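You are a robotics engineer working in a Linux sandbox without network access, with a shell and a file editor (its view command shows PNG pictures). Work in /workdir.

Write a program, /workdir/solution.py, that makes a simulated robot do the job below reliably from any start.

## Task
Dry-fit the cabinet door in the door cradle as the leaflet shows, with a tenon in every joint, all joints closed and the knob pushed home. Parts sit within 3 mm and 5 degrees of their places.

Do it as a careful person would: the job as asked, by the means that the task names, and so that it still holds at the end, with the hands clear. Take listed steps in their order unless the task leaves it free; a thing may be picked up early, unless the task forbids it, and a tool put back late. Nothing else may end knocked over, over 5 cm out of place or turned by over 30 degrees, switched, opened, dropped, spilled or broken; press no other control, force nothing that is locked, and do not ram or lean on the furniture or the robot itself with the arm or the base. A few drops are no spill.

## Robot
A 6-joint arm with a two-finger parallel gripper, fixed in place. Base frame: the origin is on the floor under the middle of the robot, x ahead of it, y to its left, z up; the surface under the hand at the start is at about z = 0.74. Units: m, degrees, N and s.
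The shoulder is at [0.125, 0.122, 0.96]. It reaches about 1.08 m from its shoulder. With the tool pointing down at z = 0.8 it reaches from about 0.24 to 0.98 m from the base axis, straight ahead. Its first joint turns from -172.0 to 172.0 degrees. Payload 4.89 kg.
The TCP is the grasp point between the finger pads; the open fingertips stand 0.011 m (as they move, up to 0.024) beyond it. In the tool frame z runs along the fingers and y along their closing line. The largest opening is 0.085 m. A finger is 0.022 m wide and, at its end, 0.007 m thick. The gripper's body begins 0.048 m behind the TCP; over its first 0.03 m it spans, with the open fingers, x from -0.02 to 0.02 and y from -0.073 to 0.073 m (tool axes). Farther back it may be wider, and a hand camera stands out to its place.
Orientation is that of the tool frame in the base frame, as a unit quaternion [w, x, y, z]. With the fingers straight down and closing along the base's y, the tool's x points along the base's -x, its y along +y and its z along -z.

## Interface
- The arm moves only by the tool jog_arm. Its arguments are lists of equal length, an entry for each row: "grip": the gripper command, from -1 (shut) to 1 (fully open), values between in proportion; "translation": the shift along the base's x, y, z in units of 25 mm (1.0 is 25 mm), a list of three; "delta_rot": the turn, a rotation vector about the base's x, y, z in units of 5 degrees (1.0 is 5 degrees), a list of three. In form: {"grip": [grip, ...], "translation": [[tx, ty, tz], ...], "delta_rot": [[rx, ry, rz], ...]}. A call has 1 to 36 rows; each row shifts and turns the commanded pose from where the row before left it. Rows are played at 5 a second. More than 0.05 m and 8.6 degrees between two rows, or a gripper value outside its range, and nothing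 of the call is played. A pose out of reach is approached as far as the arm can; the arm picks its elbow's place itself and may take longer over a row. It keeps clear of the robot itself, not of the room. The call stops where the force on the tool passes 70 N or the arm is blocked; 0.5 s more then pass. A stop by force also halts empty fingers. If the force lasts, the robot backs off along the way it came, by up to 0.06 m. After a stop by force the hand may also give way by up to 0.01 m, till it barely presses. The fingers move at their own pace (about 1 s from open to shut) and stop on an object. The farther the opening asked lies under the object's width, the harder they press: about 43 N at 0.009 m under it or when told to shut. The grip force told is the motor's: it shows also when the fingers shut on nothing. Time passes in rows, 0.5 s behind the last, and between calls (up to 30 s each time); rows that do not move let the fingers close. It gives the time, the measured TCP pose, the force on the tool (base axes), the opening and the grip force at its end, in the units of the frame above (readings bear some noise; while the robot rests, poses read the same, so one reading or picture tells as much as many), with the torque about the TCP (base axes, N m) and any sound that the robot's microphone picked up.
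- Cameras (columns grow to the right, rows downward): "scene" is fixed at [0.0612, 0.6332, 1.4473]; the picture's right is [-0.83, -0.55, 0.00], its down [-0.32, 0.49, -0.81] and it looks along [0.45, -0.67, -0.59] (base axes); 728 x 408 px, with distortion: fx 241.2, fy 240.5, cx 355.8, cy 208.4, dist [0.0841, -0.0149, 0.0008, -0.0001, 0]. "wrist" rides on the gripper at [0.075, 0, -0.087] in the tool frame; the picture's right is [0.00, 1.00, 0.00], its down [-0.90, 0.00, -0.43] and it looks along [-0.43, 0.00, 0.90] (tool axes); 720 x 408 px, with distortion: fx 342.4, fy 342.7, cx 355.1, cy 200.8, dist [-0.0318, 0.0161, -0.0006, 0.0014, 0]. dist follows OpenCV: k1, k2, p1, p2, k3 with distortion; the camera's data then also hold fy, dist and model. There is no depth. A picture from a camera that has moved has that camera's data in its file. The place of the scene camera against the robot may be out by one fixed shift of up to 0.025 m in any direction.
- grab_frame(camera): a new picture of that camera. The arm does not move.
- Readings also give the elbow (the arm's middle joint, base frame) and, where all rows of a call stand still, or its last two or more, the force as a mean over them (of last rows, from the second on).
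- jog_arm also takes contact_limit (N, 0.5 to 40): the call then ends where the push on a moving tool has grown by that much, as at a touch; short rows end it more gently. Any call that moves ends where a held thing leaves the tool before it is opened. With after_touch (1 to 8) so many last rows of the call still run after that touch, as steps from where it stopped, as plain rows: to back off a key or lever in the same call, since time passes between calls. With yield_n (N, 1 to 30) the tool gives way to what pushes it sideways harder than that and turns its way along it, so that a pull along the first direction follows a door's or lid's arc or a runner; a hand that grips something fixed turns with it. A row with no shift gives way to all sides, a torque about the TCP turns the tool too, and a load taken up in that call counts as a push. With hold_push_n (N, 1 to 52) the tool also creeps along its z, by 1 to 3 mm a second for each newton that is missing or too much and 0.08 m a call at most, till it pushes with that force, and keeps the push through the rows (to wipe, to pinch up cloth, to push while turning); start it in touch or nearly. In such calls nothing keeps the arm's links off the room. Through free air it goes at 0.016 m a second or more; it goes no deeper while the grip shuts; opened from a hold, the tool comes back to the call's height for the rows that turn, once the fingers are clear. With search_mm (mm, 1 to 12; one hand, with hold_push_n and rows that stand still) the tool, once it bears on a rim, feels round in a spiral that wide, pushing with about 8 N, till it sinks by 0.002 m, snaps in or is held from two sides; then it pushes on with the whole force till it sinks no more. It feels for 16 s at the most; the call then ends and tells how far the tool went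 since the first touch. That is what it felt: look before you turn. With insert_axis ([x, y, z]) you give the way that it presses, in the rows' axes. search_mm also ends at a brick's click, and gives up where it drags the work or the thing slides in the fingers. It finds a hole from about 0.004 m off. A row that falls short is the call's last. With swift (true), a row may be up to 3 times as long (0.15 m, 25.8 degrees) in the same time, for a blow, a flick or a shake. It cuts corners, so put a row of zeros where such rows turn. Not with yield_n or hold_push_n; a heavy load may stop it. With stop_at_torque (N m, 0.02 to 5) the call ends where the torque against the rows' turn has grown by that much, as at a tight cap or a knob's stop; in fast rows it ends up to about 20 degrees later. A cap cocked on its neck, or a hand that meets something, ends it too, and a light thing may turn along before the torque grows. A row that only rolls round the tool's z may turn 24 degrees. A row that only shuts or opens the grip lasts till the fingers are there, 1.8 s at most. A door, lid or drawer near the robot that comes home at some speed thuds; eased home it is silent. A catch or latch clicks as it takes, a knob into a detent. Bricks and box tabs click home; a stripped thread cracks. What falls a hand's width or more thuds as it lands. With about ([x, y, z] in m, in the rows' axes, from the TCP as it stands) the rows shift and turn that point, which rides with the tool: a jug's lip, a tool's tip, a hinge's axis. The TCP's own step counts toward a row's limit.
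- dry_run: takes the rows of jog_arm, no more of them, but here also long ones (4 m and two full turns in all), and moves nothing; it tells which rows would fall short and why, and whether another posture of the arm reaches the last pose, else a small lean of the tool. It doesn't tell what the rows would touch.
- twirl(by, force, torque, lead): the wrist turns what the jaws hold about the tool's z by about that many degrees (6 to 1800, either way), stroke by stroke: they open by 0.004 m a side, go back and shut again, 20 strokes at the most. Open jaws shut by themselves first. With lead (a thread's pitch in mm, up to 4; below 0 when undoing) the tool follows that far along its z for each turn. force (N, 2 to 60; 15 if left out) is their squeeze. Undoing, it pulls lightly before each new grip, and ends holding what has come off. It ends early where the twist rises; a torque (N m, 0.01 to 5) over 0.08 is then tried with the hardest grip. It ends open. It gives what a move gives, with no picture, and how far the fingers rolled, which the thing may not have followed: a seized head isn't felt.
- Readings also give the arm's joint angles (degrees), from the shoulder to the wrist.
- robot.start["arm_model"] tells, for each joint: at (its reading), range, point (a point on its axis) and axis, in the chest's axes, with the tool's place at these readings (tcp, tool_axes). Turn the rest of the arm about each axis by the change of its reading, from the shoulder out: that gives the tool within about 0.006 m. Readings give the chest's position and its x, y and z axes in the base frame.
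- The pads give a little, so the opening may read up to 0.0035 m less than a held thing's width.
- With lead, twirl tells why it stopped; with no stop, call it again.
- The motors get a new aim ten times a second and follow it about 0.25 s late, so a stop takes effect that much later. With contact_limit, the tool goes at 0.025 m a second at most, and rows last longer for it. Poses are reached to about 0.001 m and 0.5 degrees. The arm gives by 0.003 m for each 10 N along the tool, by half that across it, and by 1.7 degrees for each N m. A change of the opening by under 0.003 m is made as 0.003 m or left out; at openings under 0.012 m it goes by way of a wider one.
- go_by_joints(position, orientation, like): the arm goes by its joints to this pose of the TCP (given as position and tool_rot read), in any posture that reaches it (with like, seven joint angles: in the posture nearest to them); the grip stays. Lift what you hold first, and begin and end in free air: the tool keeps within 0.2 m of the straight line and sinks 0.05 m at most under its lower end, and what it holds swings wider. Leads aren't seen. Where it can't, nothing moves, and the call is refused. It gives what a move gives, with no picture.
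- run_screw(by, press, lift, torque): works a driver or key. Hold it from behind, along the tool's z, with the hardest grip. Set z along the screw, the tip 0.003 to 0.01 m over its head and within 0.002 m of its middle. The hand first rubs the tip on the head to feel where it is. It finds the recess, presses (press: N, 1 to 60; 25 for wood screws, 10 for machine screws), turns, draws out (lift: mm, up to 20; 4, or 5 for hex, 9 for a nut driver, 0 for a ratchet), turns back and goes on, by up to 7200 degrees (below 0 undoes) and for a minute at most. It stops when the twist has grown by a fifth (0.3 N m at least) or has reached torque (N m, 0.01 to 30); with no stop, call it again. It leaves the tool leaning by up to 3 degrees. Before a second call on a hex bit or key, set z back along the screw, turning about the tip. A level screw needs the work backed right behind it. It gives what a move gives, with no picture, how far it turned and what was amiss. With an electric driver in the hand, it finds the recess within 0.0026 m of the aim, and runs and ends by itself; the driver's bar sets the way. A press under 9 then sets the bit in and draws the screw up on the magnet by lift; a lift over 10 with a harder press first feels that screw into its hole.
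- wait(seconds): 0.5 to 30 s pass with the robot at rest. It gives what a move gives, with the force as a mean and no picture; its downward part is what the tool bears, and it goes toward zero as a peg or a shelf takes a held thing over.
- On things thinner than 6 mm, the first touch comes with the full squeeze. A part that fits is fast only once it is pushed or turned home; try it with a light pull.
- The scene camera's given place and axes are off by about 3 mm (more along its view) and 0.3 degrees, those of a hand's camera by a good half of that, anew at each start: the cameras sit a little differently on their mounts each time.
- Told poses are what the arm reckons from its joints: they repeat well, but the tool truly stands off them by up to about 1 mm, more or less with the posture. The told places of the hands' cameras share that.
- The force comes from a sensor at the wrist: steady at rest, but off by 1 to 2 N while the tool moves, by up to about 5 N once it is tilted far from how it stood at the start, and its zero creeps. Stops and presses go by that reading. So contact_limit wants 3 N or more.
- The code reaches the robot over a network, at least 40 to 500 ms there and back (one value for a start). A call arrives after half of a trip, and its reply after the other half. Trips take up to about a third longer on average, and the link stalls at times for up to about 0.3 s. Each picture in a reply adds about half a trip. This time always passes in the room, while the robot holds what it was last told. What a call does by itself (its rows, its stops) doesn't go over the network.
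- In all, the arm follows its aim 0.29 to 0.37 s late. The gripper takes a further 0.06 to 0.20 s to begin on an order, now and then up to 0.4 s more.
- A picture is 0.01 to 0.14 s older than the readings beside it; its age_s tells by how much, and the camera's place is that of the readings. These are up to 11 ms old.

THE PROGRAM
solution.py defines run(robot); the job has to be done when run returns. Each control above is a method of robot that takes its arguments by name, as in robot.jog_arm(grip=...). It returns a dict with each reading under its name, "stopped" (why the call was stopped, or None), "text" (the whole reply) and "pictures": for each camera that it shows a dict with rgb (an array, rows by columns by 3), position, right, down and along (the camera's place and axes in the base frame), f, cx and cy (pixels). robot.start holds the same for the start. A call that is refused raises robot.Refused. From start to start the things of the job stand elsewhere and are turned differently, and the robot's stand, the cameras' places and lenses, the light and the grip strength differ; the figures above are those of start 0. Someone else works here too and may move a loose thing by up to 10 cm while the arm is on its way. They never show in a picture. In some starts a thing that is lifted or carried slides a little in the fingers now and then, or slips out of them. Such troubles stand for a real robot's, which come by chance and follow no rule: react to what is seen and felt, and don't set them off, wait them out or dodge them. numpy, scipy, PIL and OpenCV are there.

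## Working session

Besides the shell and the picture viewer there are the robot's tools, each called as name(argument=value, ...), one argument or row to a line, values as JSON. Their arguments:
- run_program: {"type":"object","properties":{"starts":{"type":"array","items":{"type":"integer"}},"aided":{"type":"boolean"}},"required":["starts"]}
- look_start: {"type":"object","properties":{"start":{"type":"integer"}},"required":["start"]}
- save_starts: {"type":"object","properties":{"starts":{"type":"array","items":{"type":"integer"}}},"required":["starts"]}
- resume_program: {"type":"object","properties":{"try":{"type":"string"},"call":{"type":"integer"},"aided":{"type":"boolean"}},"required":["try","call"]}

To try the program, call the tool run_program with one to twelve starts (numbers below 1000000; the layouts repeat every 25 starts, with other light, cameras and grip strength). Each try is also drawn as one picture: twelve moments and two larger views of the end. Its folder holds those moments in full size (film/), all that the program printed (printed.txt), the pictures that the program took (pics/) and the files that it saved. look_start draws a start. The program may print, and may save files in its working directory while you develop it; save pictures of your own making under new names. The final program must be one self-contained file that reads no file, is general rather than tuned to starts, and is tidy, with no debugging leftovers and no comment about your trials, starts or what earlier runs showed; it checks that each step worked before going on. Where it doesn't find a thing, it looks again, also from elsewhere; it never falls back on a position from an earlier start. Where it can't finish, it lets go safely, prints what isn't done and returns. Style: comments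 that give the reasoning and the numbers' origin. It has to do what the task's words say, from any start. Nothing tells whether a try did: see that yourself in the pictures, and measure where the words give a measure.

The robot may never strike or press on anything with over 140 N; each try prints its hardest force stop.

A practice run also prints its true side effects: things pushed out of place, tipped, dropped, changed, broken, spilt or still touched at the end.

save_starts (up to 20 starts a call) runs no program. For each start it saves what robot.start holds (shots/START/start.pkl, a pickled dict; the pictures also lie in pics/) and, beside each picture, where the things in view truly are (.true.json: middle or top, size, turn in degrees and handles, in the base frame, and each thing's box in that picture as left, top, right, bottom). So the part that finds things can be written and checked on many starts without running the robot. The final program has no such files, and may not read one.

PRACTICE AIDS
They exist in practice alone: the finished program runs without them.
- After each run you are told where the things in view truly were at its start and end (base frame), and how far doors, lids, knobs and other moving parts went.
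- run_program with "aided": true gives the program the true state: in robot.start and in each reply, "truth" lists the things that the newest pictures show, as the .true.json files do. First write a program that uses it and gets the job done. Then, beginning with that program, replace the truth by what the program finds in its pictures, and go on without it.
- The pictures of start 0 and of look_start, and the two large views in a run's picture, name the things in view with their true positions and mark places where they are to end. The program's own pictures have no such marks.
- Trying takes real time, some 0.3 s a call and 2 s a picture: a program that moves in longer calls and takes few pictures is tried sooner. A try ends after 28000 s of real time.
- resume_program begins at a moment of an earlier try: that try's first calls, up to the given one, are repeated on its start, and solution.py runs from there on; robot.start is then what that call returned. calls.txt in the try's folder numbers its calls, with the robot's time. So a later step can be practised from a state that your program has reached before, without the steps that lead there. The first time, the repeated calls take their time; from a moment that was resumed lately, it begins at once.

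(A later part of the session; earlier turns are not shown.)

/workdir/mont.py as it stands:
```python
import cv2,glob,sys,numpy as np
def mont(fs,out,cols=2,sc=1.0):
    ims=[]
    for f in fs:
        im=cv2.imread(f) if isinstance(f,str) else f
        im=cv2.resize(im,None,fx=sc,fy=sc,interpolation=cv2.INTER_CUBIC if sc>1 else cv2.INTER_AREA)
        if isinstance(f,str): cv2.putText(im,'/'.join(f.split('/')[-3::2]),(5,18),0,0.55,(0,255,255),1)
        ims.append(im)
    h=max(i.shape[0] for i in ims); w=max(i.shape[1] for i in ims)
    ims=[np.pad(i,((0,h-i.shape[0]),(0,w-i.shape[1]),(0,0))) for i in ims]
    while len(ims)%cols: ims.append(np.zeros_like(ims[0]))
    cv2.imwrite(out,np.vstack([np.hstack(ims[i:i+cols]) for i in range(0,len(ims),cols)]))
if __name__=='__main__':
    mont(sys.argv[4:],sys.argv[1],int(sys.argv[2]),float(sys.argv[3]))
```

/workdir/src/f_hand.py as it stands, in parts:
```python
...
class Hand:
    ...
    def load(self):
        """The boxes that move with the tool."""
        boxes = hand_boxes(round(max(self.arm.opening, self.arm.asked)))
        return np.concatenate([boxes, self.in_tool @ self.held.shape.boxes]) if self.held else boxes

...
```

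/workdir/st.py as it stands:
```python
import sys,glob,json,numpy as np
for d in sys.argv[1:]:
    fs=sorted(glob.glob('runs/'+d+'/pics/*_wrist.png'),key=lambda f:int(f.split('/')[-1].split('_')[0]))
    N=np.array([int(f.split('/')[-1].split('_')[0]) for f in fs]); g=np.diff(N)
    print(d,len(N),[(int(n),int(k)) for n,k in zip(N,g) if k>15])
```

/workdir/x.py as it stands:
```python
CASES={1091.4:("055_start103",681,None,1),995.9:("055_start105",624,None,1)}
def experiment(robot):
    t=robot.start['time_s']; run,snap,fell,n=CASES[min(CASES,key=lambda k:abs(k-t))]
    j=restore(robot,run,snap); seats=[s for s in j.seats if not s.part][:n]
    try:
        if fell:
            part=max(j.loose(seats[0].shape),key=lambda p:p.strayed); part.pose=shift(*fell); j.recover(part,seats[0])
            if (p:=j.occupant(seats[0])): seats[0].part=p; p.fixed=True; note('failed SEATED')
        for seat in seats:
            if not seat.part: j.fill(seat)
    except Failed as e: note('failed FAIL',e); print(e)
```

View /workdir/runs/063_start234/film.png

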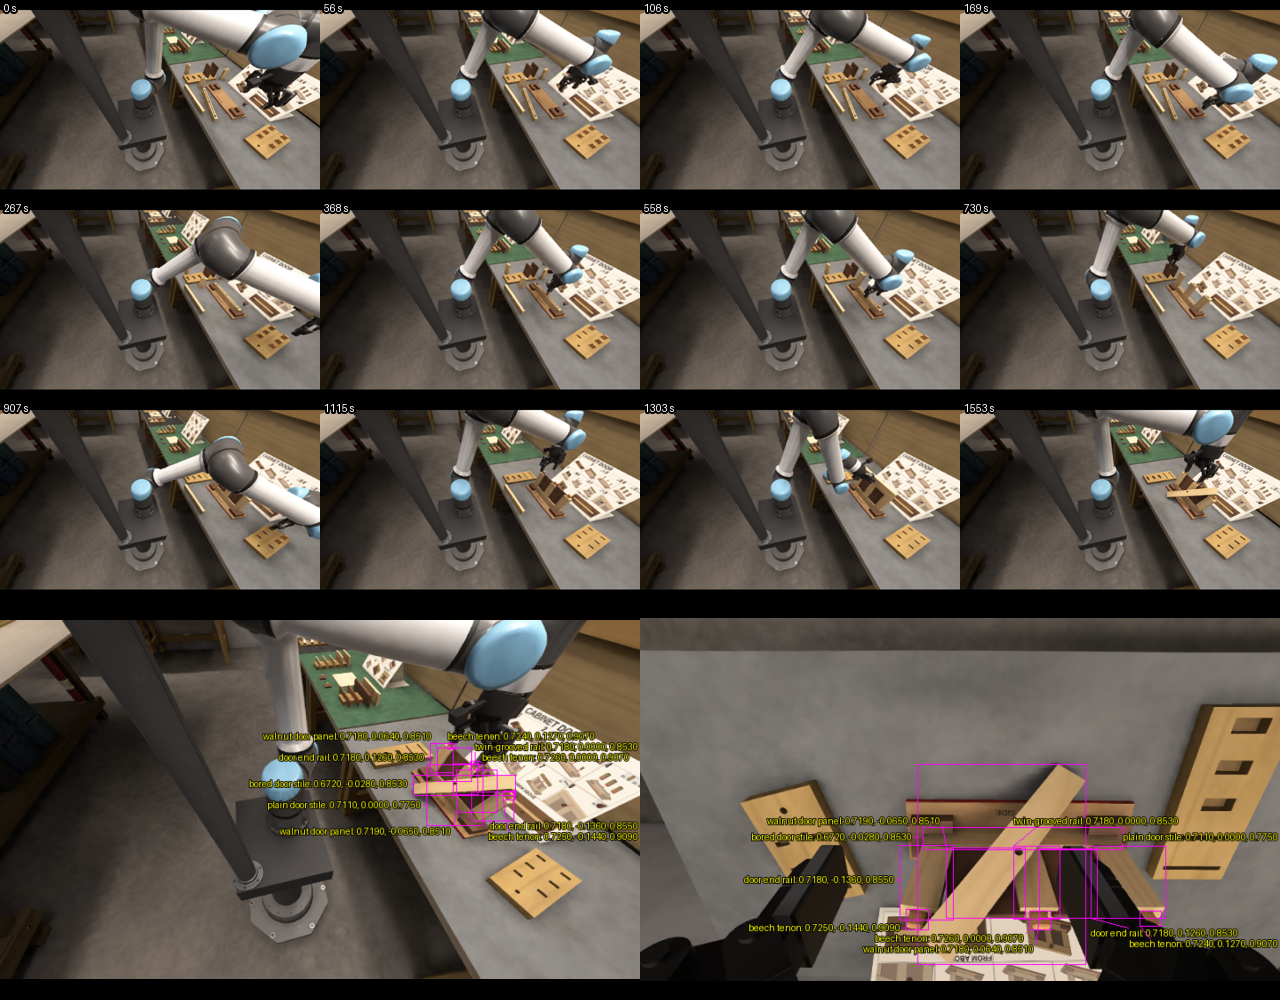

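```bash
cd /workdir && python3 st.py 063_start234; ls runs/063_start234; ls runs/063_start234/pics | grep png | tail -70 | tr '\n' ' '; tail -5 runs/063_start234/calls.txt | cut -c1-400; cat seq.py
```

```text
063_start234 224 [(173, 18), (237, 24), (348, 20), (407, 20), (463, 20), (522, 20), (582, 17), (641, 22), (746, 23), (801, 19), (883, 21)]
calls.txt
film
film.png
pics
printed.txt
solution.py
617_wrist.png 623_wrist.png 626_wrist.png 629_wrist.png 641_wrist.png 663_wrist.png 668_wrist.png 672_wrist.png 675_wrist.png 681_wrist.png 684_wrist.png 687_wrist.png 697_wrist.png 711_wrist.png 714_wrist.png 718_wrist.png 722_wrist.png 729_wrist.png 732_wrist.png 735_wrist.png 746_wrist.png 769_wrist.png 774_wrist.png 778_wrist.png 781_wrist.png 786_wrist.png 789_wrist.png 792_wrist.png 801_wrist.png 820_wrist.png 823_wrist.png 826_wrist.png 830_wrist.png 837_wrist.png 841_wrist.png 844_wrist.png 847_wrist.png 850_wrist.png 853_wrist.png 858_wrist.png 861_wrist.png 866_wrist.png 869_wrist.png 874_wrist.png 883_wrist.png 904_wrist.png 907_wrist.png 910_wrist.png 913_wrist.png 917_wrist.png 920_wrist.png 923_wrist.png 926_wrist.png 934_wrist.png 937_wrist.png 940_wrist.png 951_wrist.png 960_wrist.png 963_wrist.png 966_wrist.png 969_wrist.png 972_wrist.png 975_wrist.png 979_wrist.png 982_wrist.png 985_wrist.png 988_wrist.png 991_wrist.png 994_wrist.png 997_wrist.png 1087 1544.7 s grab_frame
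1088 1546.8 s jog_arm
1089 1547.8 s jog_arm
1090 1548.0 s grab_frame
1091 1552.7 s jog_arm
import sys,glob,json,cv2,numpy as np
from mont import mont
run,t0,t1,step,cols,sc=sys.argv[1],float(sys.argv[2]),float(sys.argv[3]),int(sys.argv[4]),int(sys.argv[5]),float(sys.argv[6])
T={int(l.split()[0]):float(l.split()[1]) for l in open(f'runs/{run}/calls.txt')}
fs=sorted(glob.glob(f'runs/{run}/pics/*_wrist.png'),key=lambda f:int(f.split('/')[-1].split('_')[0]))
ims=[]
for f in fs:
    n=int(f.split('/')[-1].split('_')[0])-1
    if n in T and t0<=T[n]<=t1:
        j=json.load(open(f[:-3]+'json')); print(n,T[n],np.round(np.array(j['position'])*1000),np.round(j['along'],2)) if len(sys.argv)>7 else 0
        im=cv2.imread(f); cv2.putText(im,f'{n} {T[n]:.0f}s',(5,40),0,1.4,(0,255,255),3); ims.append(im)
mont(ims[::step],'pics/seq.png',cols,sc); print(len(ims))
```

```bash
cd /workdir && sed -n '915,1091p' runs/063_start234/calls.txt | awk '{printf "%s:%s:%s ", $1,$2,substr($4,1,1)} END{print ""}'; python3 seq.py 063_start234 1290 1560 1 8 0.3 v | tail -70
```

```text
915:1300.7:j 916:1300.9:g 917:1303.4:j 918:1304.4:j 919:1304.6:g 920:1307.1:j 921:1308.1:j 922:1308.3:g 923:1310.8:j 924:1311.8:j 925:1312.0:g 926:1314.5:j 927:1315.5:j 928:1315.7:g 929:1318.2:j 930:1319.4:j 931:1319.5:g 932:1322.1:j 933:1323.1:j 934:1323.2:g 935:1325.8:j 936:1326.8:j 937:1326.9:g 938:1329.5:j 939:1330.5:j 940:1330.7:g 941:1333.2:j 942:1334.2:j 943:1334.3:g 944:1336.9:j 945:1337.9:j 946:1338.0:g 947:1340.6:j 948:1341.6:j 949:1341.7:g 950:1344.3:j 951:1345.3:j 952:1345.5:g 953:1348.0:j 954:1349.0:j 955:1349.1:g 956:1351.7:j 957:1352.7:j 958:1352.8:g 959:1355.3:j 960:1356.4:j 961:1356.5:g 962:1359.0:j 963:1360.0:j 964:1360.2:g 965:1362.7:j 966:1363.8:j 967:1363.9:g 968:1366.4:j 969:1367.5:j 970:1367.6:g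 971:1370.1:j 972:1371.2:j 973:1371.3:g 974:1373.8:j 975:1374.8:j 976:1375.0:g 977:1377.5:j 978:1378.6:j 979:1378.7:g 980:1381.2:j 981:1382.3:j 982:1382.4:g 983:1384.9:j 984:1386.0:j 985:1386.1:g 986:1388.6:j 987:1389.7:j 988:1389.8:g 989:1392.3:j 990:1393.3:j 991:1393.5:g 992:1396.0:j 993:1397.0:j 994:1397.2:g 995:1399.8:j 996:1400.8:j 997:1400.9:g 998:1403.5:j 999:1404.5:j 1000:1404.6:g 1001:1407.2:j 1002:1408.2:j 1003:1408.3:g 1004:1410.8:j 1005:1411.8:j 1006:1412.0:g 1007:1414.5:j 1008:1415.5:j 1009:1415.7:g 1010:1418.2:j 1011:1419.2:j 1012:1419.4:g 1013:1421.9:j 1014:1422.9:j 1015:1423.1:g 1016:1425.6:j 1017:1426.6:j 1018:1426.8:g 1019:1429.3:j 1020:1430.3:j 1021:1430.5:g 1022:1433.0:j 1023:1434.0:j 1024:1434.2:g 1025:1436.7:j 1026:1437.7:j 1027:1437.9:g 1028:1440.4:j 1029:1441.5:j 1030:1441.6:g 1031:1444.1:j 1032:1445.1:j 1033:1445.3:g 1034:1447.8:j 1035:1448.8:j 1036:1449.0:g 1037:1451.5:j 1038:1452.5:j 1039:1452.8:g 1040:1455.4:j 1041:1456.4:j 1042:1456.5:g 1043:1459.1:j 1044:1460.1:j 1045:1460.2:g 1046:1464.8:j 1047:1466.6:j 1048:1472.8:j 1049:1479.0:j 1050:1481.2:j 1051:1482.2:j 1052:1482.4:g 1053:1485.5:j 1054:1487.5:j 1055:1489.5:j 1056:1491.6:j 1057:1493.6:j 1058:1495.2:j 1059:1496.8:j 1060:1498.8:j 1061:1501.7:j 1062:1507.7:j 1063:1513.5:j 1064:1516.5:j 1065:1517.5:j 1066:1517.7:g 1067:1519.0:j 1068:1520.0:j 1069:1520.2:g 1070:1521.8:j 1071:1522.8:j 1072:1522.9:g 1073:1524.2:j 1074:1525.2:j 1075:1525.4:g 1076:1532.6:j 1077:1533.6:j 1078:1533.8:g 1079:1535.3:j 1080:1536.3:j 1081:1536.5:g 1082:1538.0:j 1083:1539.0:j 1084:1539.2:g 1085:1543.5:j 1086:1544.5:j 1087:1544.7:g 1088:1546.8:j 1089:1547.8:j 1090:1548.0:g 1091:1552.7:j 
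909 1293.3 [ 676. -100. 1088.] [-0.01 -0.54 -0.84]
912 1297.0 [ 746. -100. 1088.] [-0.01 -0.54 -0.84]
916 1300.9 [ 593.   62. 1066.] [ 0.41 -0.46 -0.79]
919 1304.6 [ 612.   28. 1046.] [ 0.41 -0.46 -0.79]
922 1308.3 [ 612.   97. 1046.] [ 0.42 -0.45 -0.79]
925 1312.0 [ 622.   63. 1034.] [ 0.41 -0.46 -0.79]
933 1323.1 [ 836. -249.  931.] [-0.27  0.87 -0.41]
936 1326.8 [ 890. -227.  931.] [-0.27  0.87 -0.41]
939 1330.5 [ 864. -226.  832.] [-0.27  0.87 -0.42]
950 1344.3 [ 626.   61. 1048.] [ 0.41 -0.45 -0.79]
959 1355.3 [ 641.   63. 1046.] [ 0.41 -0.46 -0.79]
962 1359.0 [ 641.   64. 1046.] [ 0.41 -0.46 -0.79]
965 1362.7 [ 641.   62. 1046.] [ 0.41 -0.46 -0.79]
968 1366.4 [ 641.   62. 1046.] [ 0.41 -0.46 -0.79]
971 1370.1 [ 641.   63. 1047.] [ 0.41 -0.46 -0.79]
974 1373.8 [ 641.   63. 1046.] [ 0.41 -0.46 -0.79]
978 1378.6 [ 642.   64. 1047.] [ 0.41 -0.46 -0.79]
981 1382.3 [ 642.   64. 1046.] [ 0.41 -0.46 -0.79]
984 1386.0 [ 641.   63. 1045.] [ 0.41 -0.46 -0.79]
987 1389.7 [ 641.   63. 1045.] [ 0.41 -0.46 -0.79]
990 1393.3 [ 641.   63. 1046.] [ 0.41 -0.46 -0.79]
993 1397.0 [ 642.   62. 1045.] [ 0.41 -0.46 -0.79]
996 1400.8 [ 642.   61. 1046.] [ 0.41 -0.46 -0.79]
999 1404.5 [ 641.   61. 1046.] [ 0.41 -0.46 -0.79]
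1002 1408.2 [ 641.   62. 1047.] [ 0.41 -0.46 -0.79]
1005 1411.8 [ 641.   62. 1048.] [ 0.41 -0.46 -0.79]
1008 1415.5 [ 641.   63. 1048.] [ 0.41 -0.46 -0.79]
1011 1419.2 [ 641.   63. 1048.] [ 0.41 -0.46 -0.79]
1014 1422.9 [ 641.   64. 1047.] [ 0.41 -0.46 -0.79]
1017 1426.6 [ 641.   64. 1046.] [ 0.41 -0.46 -0.79]
1020 1430.3 [ 641.   64. 1046.] [ 0.41 -0.46 -0.79]
1023 1434.0 [ 643.   65. 1046.] [ 0.41 -0.46 -0.79]
1026 1437.7 [ 643.   65. 1046.] [ 0.41 -0.46 -0.79]
1029 1441.5 [ 643.   65. 1045.] [ 0.41 -0.46 -0.79]
1032 1445.1 [ 643.   65. 1046.] [ 0.41 -0.46 -0.79]
1036 1449.0 [ 643.   65. 1047.] [ 0.41 -0.46 -0.79]
1039 1452.8 [ 643.   65. 1047.] [ 0.41 -0.46 -0.79]
1042 1456.5 [ 643.   66. 1047.] [ 0.41 -0.46 -0.79]
1045 1460.2 [ 643.   66. 1047.] [ 0.41 -0.46 -0.79]
1048 1472.8 [ 643.   66. 1045.] [ 0.41 -0.46 -0.79]
1051 1482.2 [ 643.   67. 1045.] [ 0.41 -0.46 -0.79]
1054 1487.5 [ 643.   67. 1044.] [ 0.41 -0.46 -0.79]
1057 1493.6 [ 642.   68. 1044.] [ 0.41 -0.46 -0.79]
1060 1498.8 [ 644.   67. 1044.] [ 0.41 -0.46 -0.79]
1063 1513.5 [ 647.   67. 1044.] [ 0.41 -0.46 -0.79]
1066 1517.7 [ 647.   67. 1044.] [ 0.41 -0.46 -0.79]
1069 1520.2 [ 646.   67. 1044.] [ 0.42 -0.46 -0.78]
1072 1522.9 [ 647.   67. 1044.] [ 0.42 -0.46 -0.79]
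1075 1525.4 [ 647.   67. 1045.] [ 0.41 -0.46 -0.79]
1078 1533.8 [ 647.   66. 1045.] [ 0.41 -0.46 -0.79]
1081 1536.5 [ 647.   66. 1044.] [ 0.41 -0.46 -0.79]
1084 1539.2 [ 647.   66. 1044.] [ 0.41 -0.46 -0.79]
1087 1544.7 [ 646.   66. 1044.] [ 0.42 -0.46 -0.78]
1090 1548.0 [ 647.   67. 1044.] [ 0.42 -0.46 -0.79]
54
```

View /workdir/pics/seq.png

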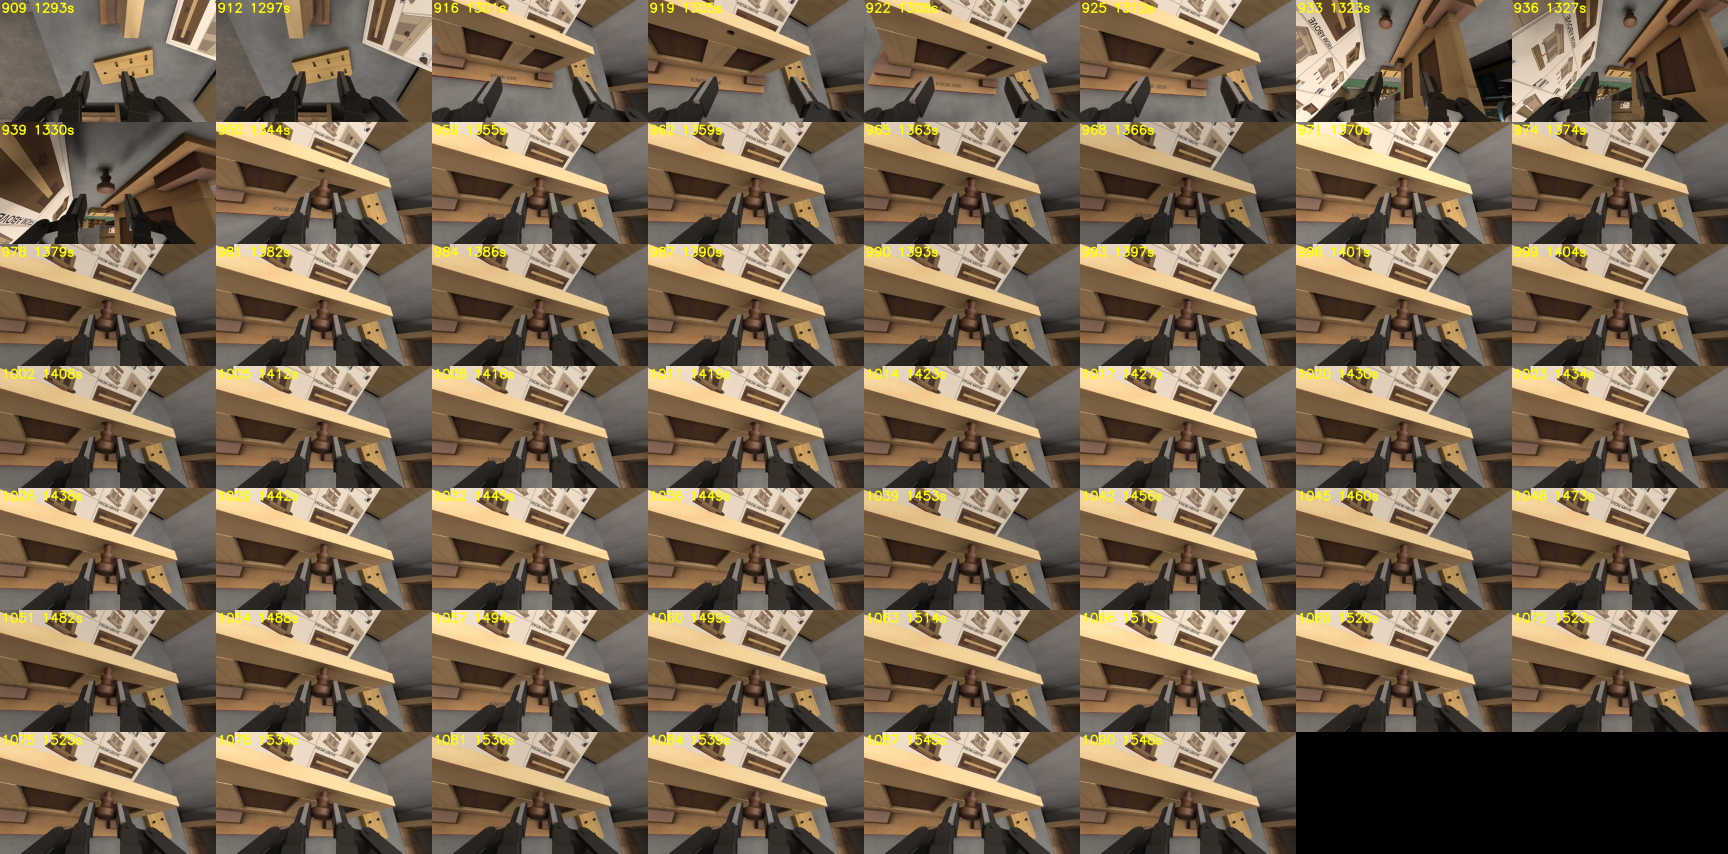

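```bash
cd /workdir && cat > last.py <<'E'
import sys,glob,json,cv2,numpy as np
from mont import mont
run,a,b,cols,sc=sys.argv[1],int(sys.argv[2]),int(sys.argv[3]),int(sys.argv[4]),float(sys.argv[5])
fs=sorted(glob.glob(f'runs/{run}/pics/*_wrist.png'),key=lambda f:int(f.split('/')[-1].split('_')[0]))
ims=[]
for f in fs:
    n=int(f.split('/')[-1].split('_')[0])
    if a<=n<=b:
        j=json.load(open(f[:-3]+'json')); print(n,np.round(np.array(j['position'])*1000,1),np.round(j['along'],2))
        im=cv2.imread(f); cv2.putText(im,f'{n}',(5,40),0,1.4,(0,255,255),3); ims.append(im)
mont(ims,'pics/seq.png',cols,sc); print(len(ims))
E
python3 last.py 063_start234 1085 2000 4 0.55; sed -n '870,916p' runs/063_start234/calls.txt | awk '{printf "%s:%s:%s ", $1,$2,substr($4,1,1)} END{print ""}'
```

```text
1085 [ 646.7   66.5 1044.3] [ 0.41 -0.46 -0.79]
1088 [ 646.1   66.5 1043.8] [ 0.42 -0.46 -0.78]
1091 [ 647.    66.6 1044.4] [ 0.42 -0.46 -0.79]
1094 [ 646.9   66.5 1044.4] [ 0.41 -0.46 -0.79]
1098 [ 647.2   66.2 1044.8] [ 0.41 -0.46 -0.79]
1101 [ 647.3   66.1 1044.5] [ 0.41 -0.46 -0.79]
1104 [ 646.3   67.2 1043.7] [ 0.42 -0.46 -0.78]
1107 [ 647.1   66.6 1044.3] [ 0.42 -0.46 -0.79]
1114 [ 856.9 -205.6  843.5] [-0.26  0.87 -0.41]
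1128 [ 591.5   61.9 1067.3] [ 0.41 -0.45 -0.79]
1131 [ 612.1   26.8 1045.2] [ 0.42 -0.45 -0.79]
1134 [ 613.4   97.8 1046. ] [ 0.41 -0.45 -0.79]
1138 [ 621.4   62.  1033.2] [ 0.42 -0.46 -0.79]
1141 [ 649.5   92.8 1139.3] [ 0.27 -0.   -0.96]
1144 [ 6.4840e+02 -6.0000e-01  1.1384e+03] [ 0.27  0.   -0.96]
1147 [ 648.5  -89.5 1138.7] [ 0.27  0.   -0.96]
1150 [ 791.8   83.9 1123.6] [-0.08 -0.42 -0.9 ]
1153 [ 616.3   52.8 1154.2] [-0.08 -0.42 -0.9 ]
18
870:1224.0:j 871:1230.2:j 872:1236.4:j 873:1238.0:j 874:1239.0:j 875:1239.2:g 876:1240.5:j 877:1241.5:j 878:1241.7:g 879:1243.5:j 880:1244.5:j 881:1244.7:g 882:1245.8:j 883:1248.0:j 884:1249.7:j 885:1250.7:j 886:1252.1:j 887:1255.1:j 888:1261.2:j 889:1267.0:j 890:1270.0:j 891:1271.0:j 892:1271.2:g 893:1273.1:j 894:1274.2:j 895:1275.3:j 896:1276.4:j 897:1277.4:j 898:1279.2:j 899:1281.2:j 900:1282.2:j 901:1282.4:g 902:1284.9:j 903:1285.9:j 904:1286.1:g 905:1288.6:j 906:1289.6:j 907:1289.8:g 908:1292.3:j 909:1293.3:j 910:1293.5:g 911:1296.0:j 912:1297.0:j 913:1297.2:g 914:1299.7:j 915:1300.7:j 916:1300.9:g 
```

View /workdir/pics/seq.png

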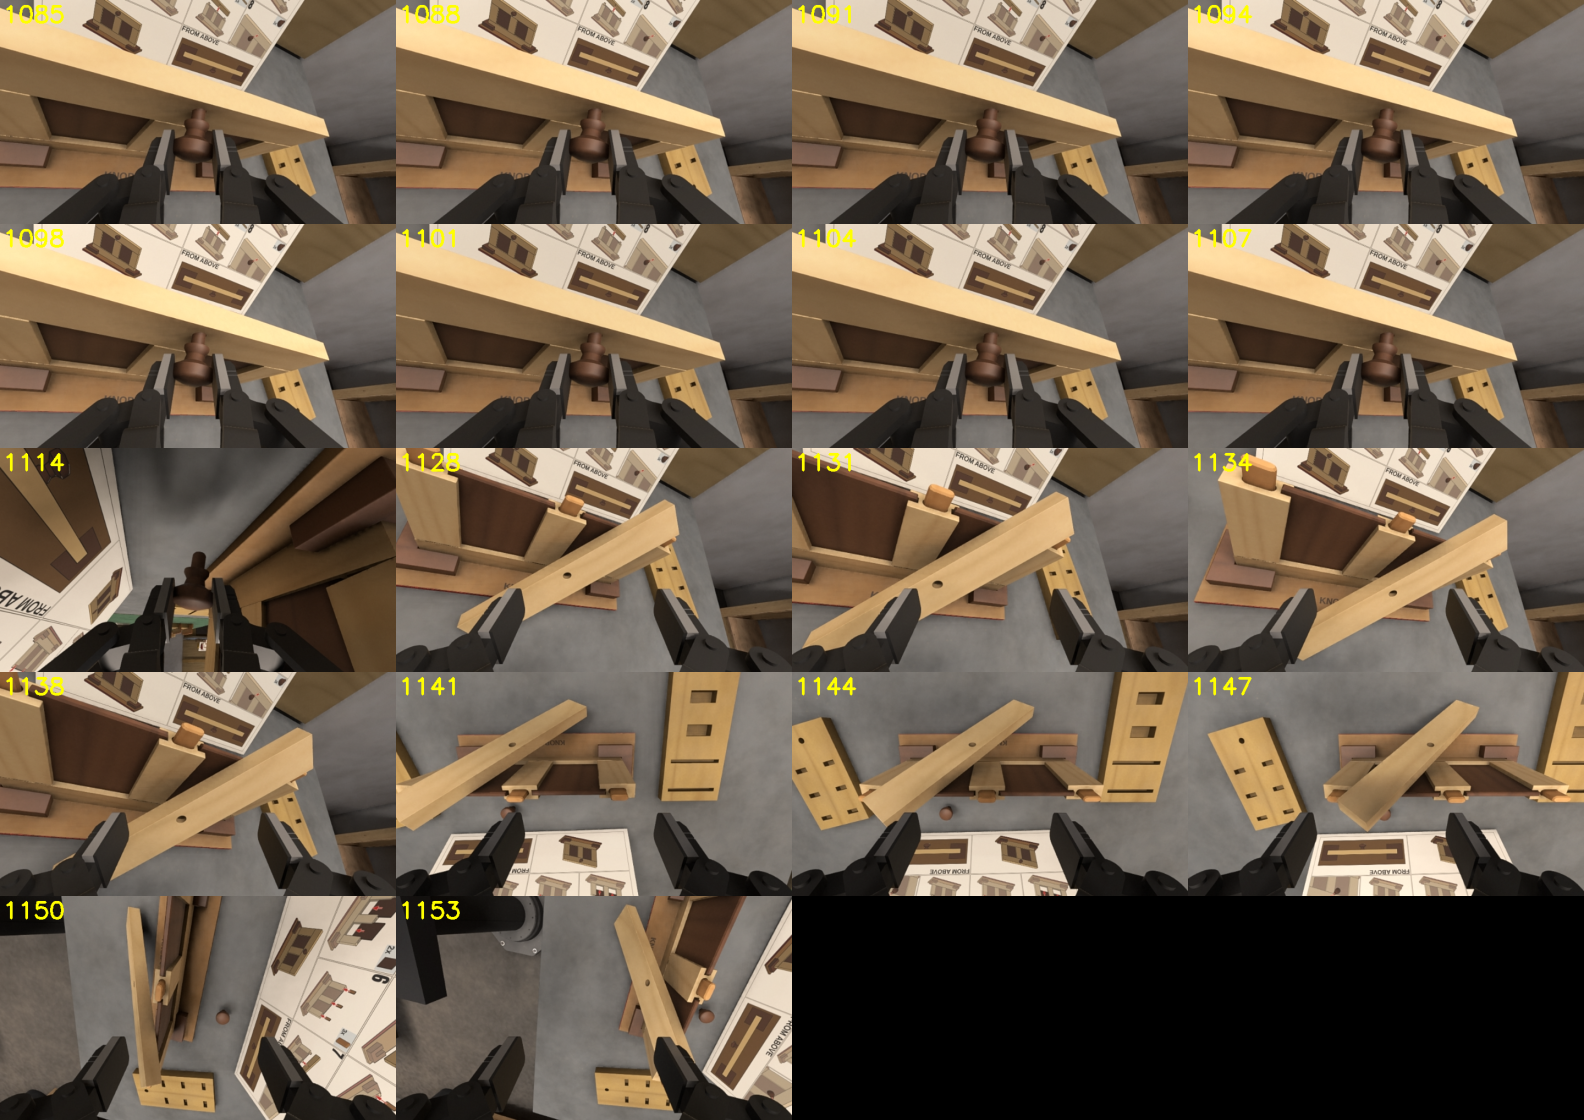

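```bash
cd /workdir && cat res.sh; echo ------; cat src/z_debug.py; echo ------; ls -t *.py | head -20; echo; sed -n 1,80p kh.py
```

```text
# ./res.sh RUN call nseats
cat > x.py <<F
def experiment(robot):
    j=restore(robot,"$1",$2)
    try:
        for seat in [s for s in j.seats if not s.part][:$3]: j.fill(seat)
    except Failed as e: note('failed FAIL',e); print(e)
F
./build.sh x.py
------

# ---- development only
import pickle as _pk, traceback as _tb, time as _time
_LOG=[]; _REC=[]; _VIEWS=[]; _JOB=[]
def _f(a):
    if isinstance(a,(float,np.floating)): return '%.2f'%a
    if isinstance(a,np.ndarray): return '['+' '.join('%.2f'%v for v in a.ravel())+']'
    return str(a)
def note(*a): _LOG.append('%d %s'%(_N[0],' '.join(map(_f,a))))
_N=[0]
import copy as _copy, resource as _res
def _light(v):
    c=_copy.copy(v); c.image=None; return c
_look=Arm.look
def _lk(self):
    v=_look(self); v.id=len(_VIEWS); v.call=_N[0]; _VIEWS.append(_light(v)); return v
Arm.look=_lk
_hl=Hand.look
def _hlk(self):
    v=_hl(self); _VIEWS[-1].held_boxes=v.held_boxes; return v
Hand.look=_hlk
_fit=fit
def fit(thing,views,things,spread,*a,**k):
    before=thing.pose; r=_fit(thing,views,things,spread,*a,**k)
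    _REC.append(dict(name=thing.shape.name,before=before,after=thing.pose,views=[v.id for v in views],things=[(t.shape.name,t.pose) for t in things if t is not thing and t is not views[-1].held],held=thing is views[-1].held,spread=spread,score=r,call=_N[0],mount=views[0].lens.mount,by=_tb.extract_stack()[-2].name))
    return r
class _Count:
    def __init__(s,r): s._r=r; s.start=r.start; s.Refused=r.Refused; s.truth=[]
    def __getattr__(s,n):
        def f(**k):
            r=getattr(s._r,n)(**k); _N[0]+=1
            if n=='grab_frame': s.truth.append(r.get('truth'))
            if r.get('stopped') and 'as much as was asked' not in r['stopped']: note('STOP',r['stopped'][:200])
            for l in r['text'].split('\n'):
                if 'heard' in l or 'out of reach' in l: note('TEXT',l[:160])
            return r
        return f
_init=Job.__init__
def _ini(self,robot): _init(self,robot); _JOB.append(self)
Job.__init__=_ini
_SNAPS=[]
def _snap(j): return dict(call=_N[0],strayed=[t.strayed for t in j.things],things=[(t.shape.name,t.pose) for t in j.things],seats=[j.things.index(s.part) if s.part else None for s in j.seats],mount=j.arm.lens.mount,room=j.hand.room)
_adv=Job.advance
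def _fl(self,seat): _SNAPS.append(_snap(self)); return _adv(self,seat)
Job.advance=_fl
def restore(robot,run,call):
    import glob
    R=_pk.load(open(glob.glob('/workdir/runs/*'+run)[0]+'/rec.pkl','rb')); S=[s for s in R.get('snaps',[]) if s['call']==call]; S=S[0] if S else R
    _N[0]=call
    robot.start=dict(robot.wait(seconds=0.5),pictures=robot.grab_frame(camera='wrist')['pictures'])
    SH={s.name:s for s in (PLAIN_STILE,BORED_STILE,END_RAIL,TWIN_RAIL,TENON,PANEL,KNOB,CRADLE,BLOCK,STAND,LEAFLET)}
    robot.truth.clear()
    j=Job(robot); j.things+=[Thing(SH[n],p) for n,p in S['things']]; j.hand.room=S['room']; j.arm.lens.mount=S['mount']
    for t,f in zip(j.things,S.get('strayed',[])): t.strayed=f
    j.bench.cradle=[t for t in j.things if t.shape is CRADLE][0]
    j.hand.room=room_round(j.cradle)
    for s,i in zip(j.seats,S['seats']): s.part=None if i is None else j.things[i]
    for s in j.seats:
        if s.part: s.part.fixed=True
    return j
_HUNTS=[]; _bh=Bench.hunt
def _hu(self,shape,views,decoys,spot,scatter):
    p=_bh(self,shape,views,decoys,spot,scatter)
    _HUNTS.append(dict(name=shape.name,views=[v.id for v in views],decoys=[d.pose for d in decoys],spot=spot.copy(),scatter=scatter,things=[(t.shape.name,t.pose) for t in self.things],result=p,call=_N[0])); return p
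Bench.hunt=_hu
# injected drops: INJECT(job,seat) gives the share of the first carry at which the fingers open, or None
_ARMED=[None]; _tr=Hand.travel
def _travel(self,goal):
    if not(self.held and _ARMED[0] is not None): return _tr(self,goal)
    share,_ARMED[0]=_ARMED[0],None; legs=[]; arm=self.arm
    arm.follow=lambda leg: legs.append(leg) or True
    _tr(self,goal); del arm.follow
    path=sum(legs,[]); k=max(1,int(share*len(path))); arm.follow(path[:k])
    arm.holding=None; arm.asked=arm.opening+14; arm.follow((path[k:]+[path[-1]]*3)[:3]); arm.grip(0); note('TEXT injected',share)
    raise Slipped('injected')
Hand.travel=_travel
_fl0=Job.fill
def _fl1(self,seat):
    _ARMED[0]=globals().get('INJECT',lambda j,s:None)(self,seat); return _fl0(self,seat)
Job.fill=_fl1
_run=run
def run(robot):
    t=_time.process_time(); c=_Count(robot)
    try: (globals().get('experiment') or _run)(c)
    except Exception as e: _LOG.append('EXC '+' < '.join('%s:%d'%(f.name,f.lineno) for f in _tb.extract_tb(e.__traceback__)[::-1][:6])+' '+repr(e)); print(_LOG[-1][-300:])
    j=_JOB[-1]
    _pk.dump(dict(hunts=_HUNTS,snaps=_SNAPS,rec=_REC,views=[dict(tool=v.tool,fingers=v.fingers,call=v.call,held=v.held_boxes) for v in _VIEWS],truth=c.truth,things=[(t.shape.name,t.pose) for t in j.things],seats=[j.things.index(s.part) if s.part else None for s in j.seats],mount=j.arm.lens.mount,room=j.hand.room),open('rec.pkl','wb'))
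    open('log.txt','w').write('\n'.join(_LOG)+'\n')
    print('cpu',round(_time.process_time()-t),'MB',_res.getrusage(0).ru_maxrss//1024,'seats',sum(s.part is not None for s in j.seats))
------
last.py
final_c.py
solution.py
t14.py
st.py
ev.py
final_b.py
e7.py
inj3.py
t13.py
e6.py
t12.py
seq.py
final_a.py
e5.py
lint.py
t11.py
x.py
e4.py
e3.py

from hv import *
hunt.__globals__['note']=lambda *a: print('   ',*a)
for name in sys.argv[1:]:
    r=Run(name); done=set()
    for k,h in enumerate(r.R['hunts']):
        if h['name']!='knob' or h['call'] in done: continue
        done.add(h['call'])
        T=[Thing(SH[n],p) for n,p in h['things']]; cr=[t for t in T if t.shape is CRADLE][0]; t=truth_near(r,h); r.cache={}
        V=[r.view(i) for i in h['views']]; t0=time.time(); rel=Relief(T)
        p=hunt(KNOB,[Traces(v,T,cr) for v in V],rel,h['spot'],h['scatter'])
        print(name,k,h['call'],len(V),h['scatter'],'->',p is not None and (p[:3,3],p[2,2].round(2)),'true',t and (np.array(t['centre'])*1000,t['tilt']),'%.0fs'%(time.time()-t0))
        if p is not None and len(V)<=5:
            q=make_out(KNOB,p,V,T,rel); print('      out',q[:3,3],q[2,2].round(2),weakest_agreement(Thing(KNOB,q),V,T))
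```

```bash
cd /workdir && python3 last.py 063_start234 916 962 3 0.85; sed -n '840,916p' runs/063_start234/calls.txt | awk '{printf "%s:%s:%s ", $1,$2,substr($4,1,1)} END{print ""}'
```

```text
917 [ 593.1   61.8 1065.7] [ 0.41 -0.46 -0.79]
920 [ 611.7   27.5 1045.7] [ 0.41 -0.46 -0.79]
923 [ 612.4   96.8 1046. ] [ 0.42 -0.45 -0.79]
926 [ 622.4   63.  1034.2] [ 0.41 -0.46 -0.79]
934 [ 835.7 -249.3  931.3] [-0.27  0.87 -0.41]
937 [ 890.3 -227.3  930.9] [-0.27  0.87 -0.41]
940 [ 863.8 -225.7  831.5] [-0.27  0.87 -0.42]
951 [ 625.8   61.2 1047.7] [ 0.41 -0.45 -0.79]
960 [ 641.1   63.  1046. ] [ 0.41 -0.46 -0.79]
9
840:1188.4:j 841:1190.6:j 842:1192.0:j 843:1193.7:j 844:1194.9:j 845:1195.9:j 846:1196.0:g 847:1197.6:j 848:1198.6:j 849:1198.7:g 850:1201.5:j 851:1202.5:j 852:1202.6:g 853:1204.2:j 854:1205.2:j 855:1205.3:g 856:1207.3:j 857:1211.5:j 858:1212.5:j 859:1212.7:g 860:1214.0:j 861:1215.0:j 862:1215.2:g 863:1216.7:j 864:1217.7:j 865:1217.8:g 866:1219.2:j 867:1220.2:j 868:1220.3:g 869:1222.1:j 870:1224.0:j 871:1230.2:j 872:1236.4:j 873:1238.0:j 874:1239.0:j 875:1239.2:g 876:1240.5:j 877:1241.5:j 878:1241.7:g 879:1243.5:j 880:1244.5:j 881:1244.7:g 882:1245.8:j 883:1248.0:j 884:1249.7:j 885:1250.7:j 886:1252.1:j 887:1255.1:j 888:1261.2:j 889:1267.0:j 890:1270.0:j 891:1271.0:j 892:1271.2:g 893:1273.1:j 894:1274.2:j 895:1275.3:j 896:1276.4:j 897:1277.4:j 898:1279.2:j 899:1281.2:j 900:1282.2:j 901:1282.4:g 902:1284.9:j 903:1285.9:j 904:1286.1:g 905:1288.6:j 906:1289.6:j 907:1289.8:g 908:1292.3:j 909:1293.3:j 910:1293.5:g 911:1296.0:j 912:1297.0:j 913:1297.2:g 914:1299.7:j 915:1300.7:j 916:1300.9:g 
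```

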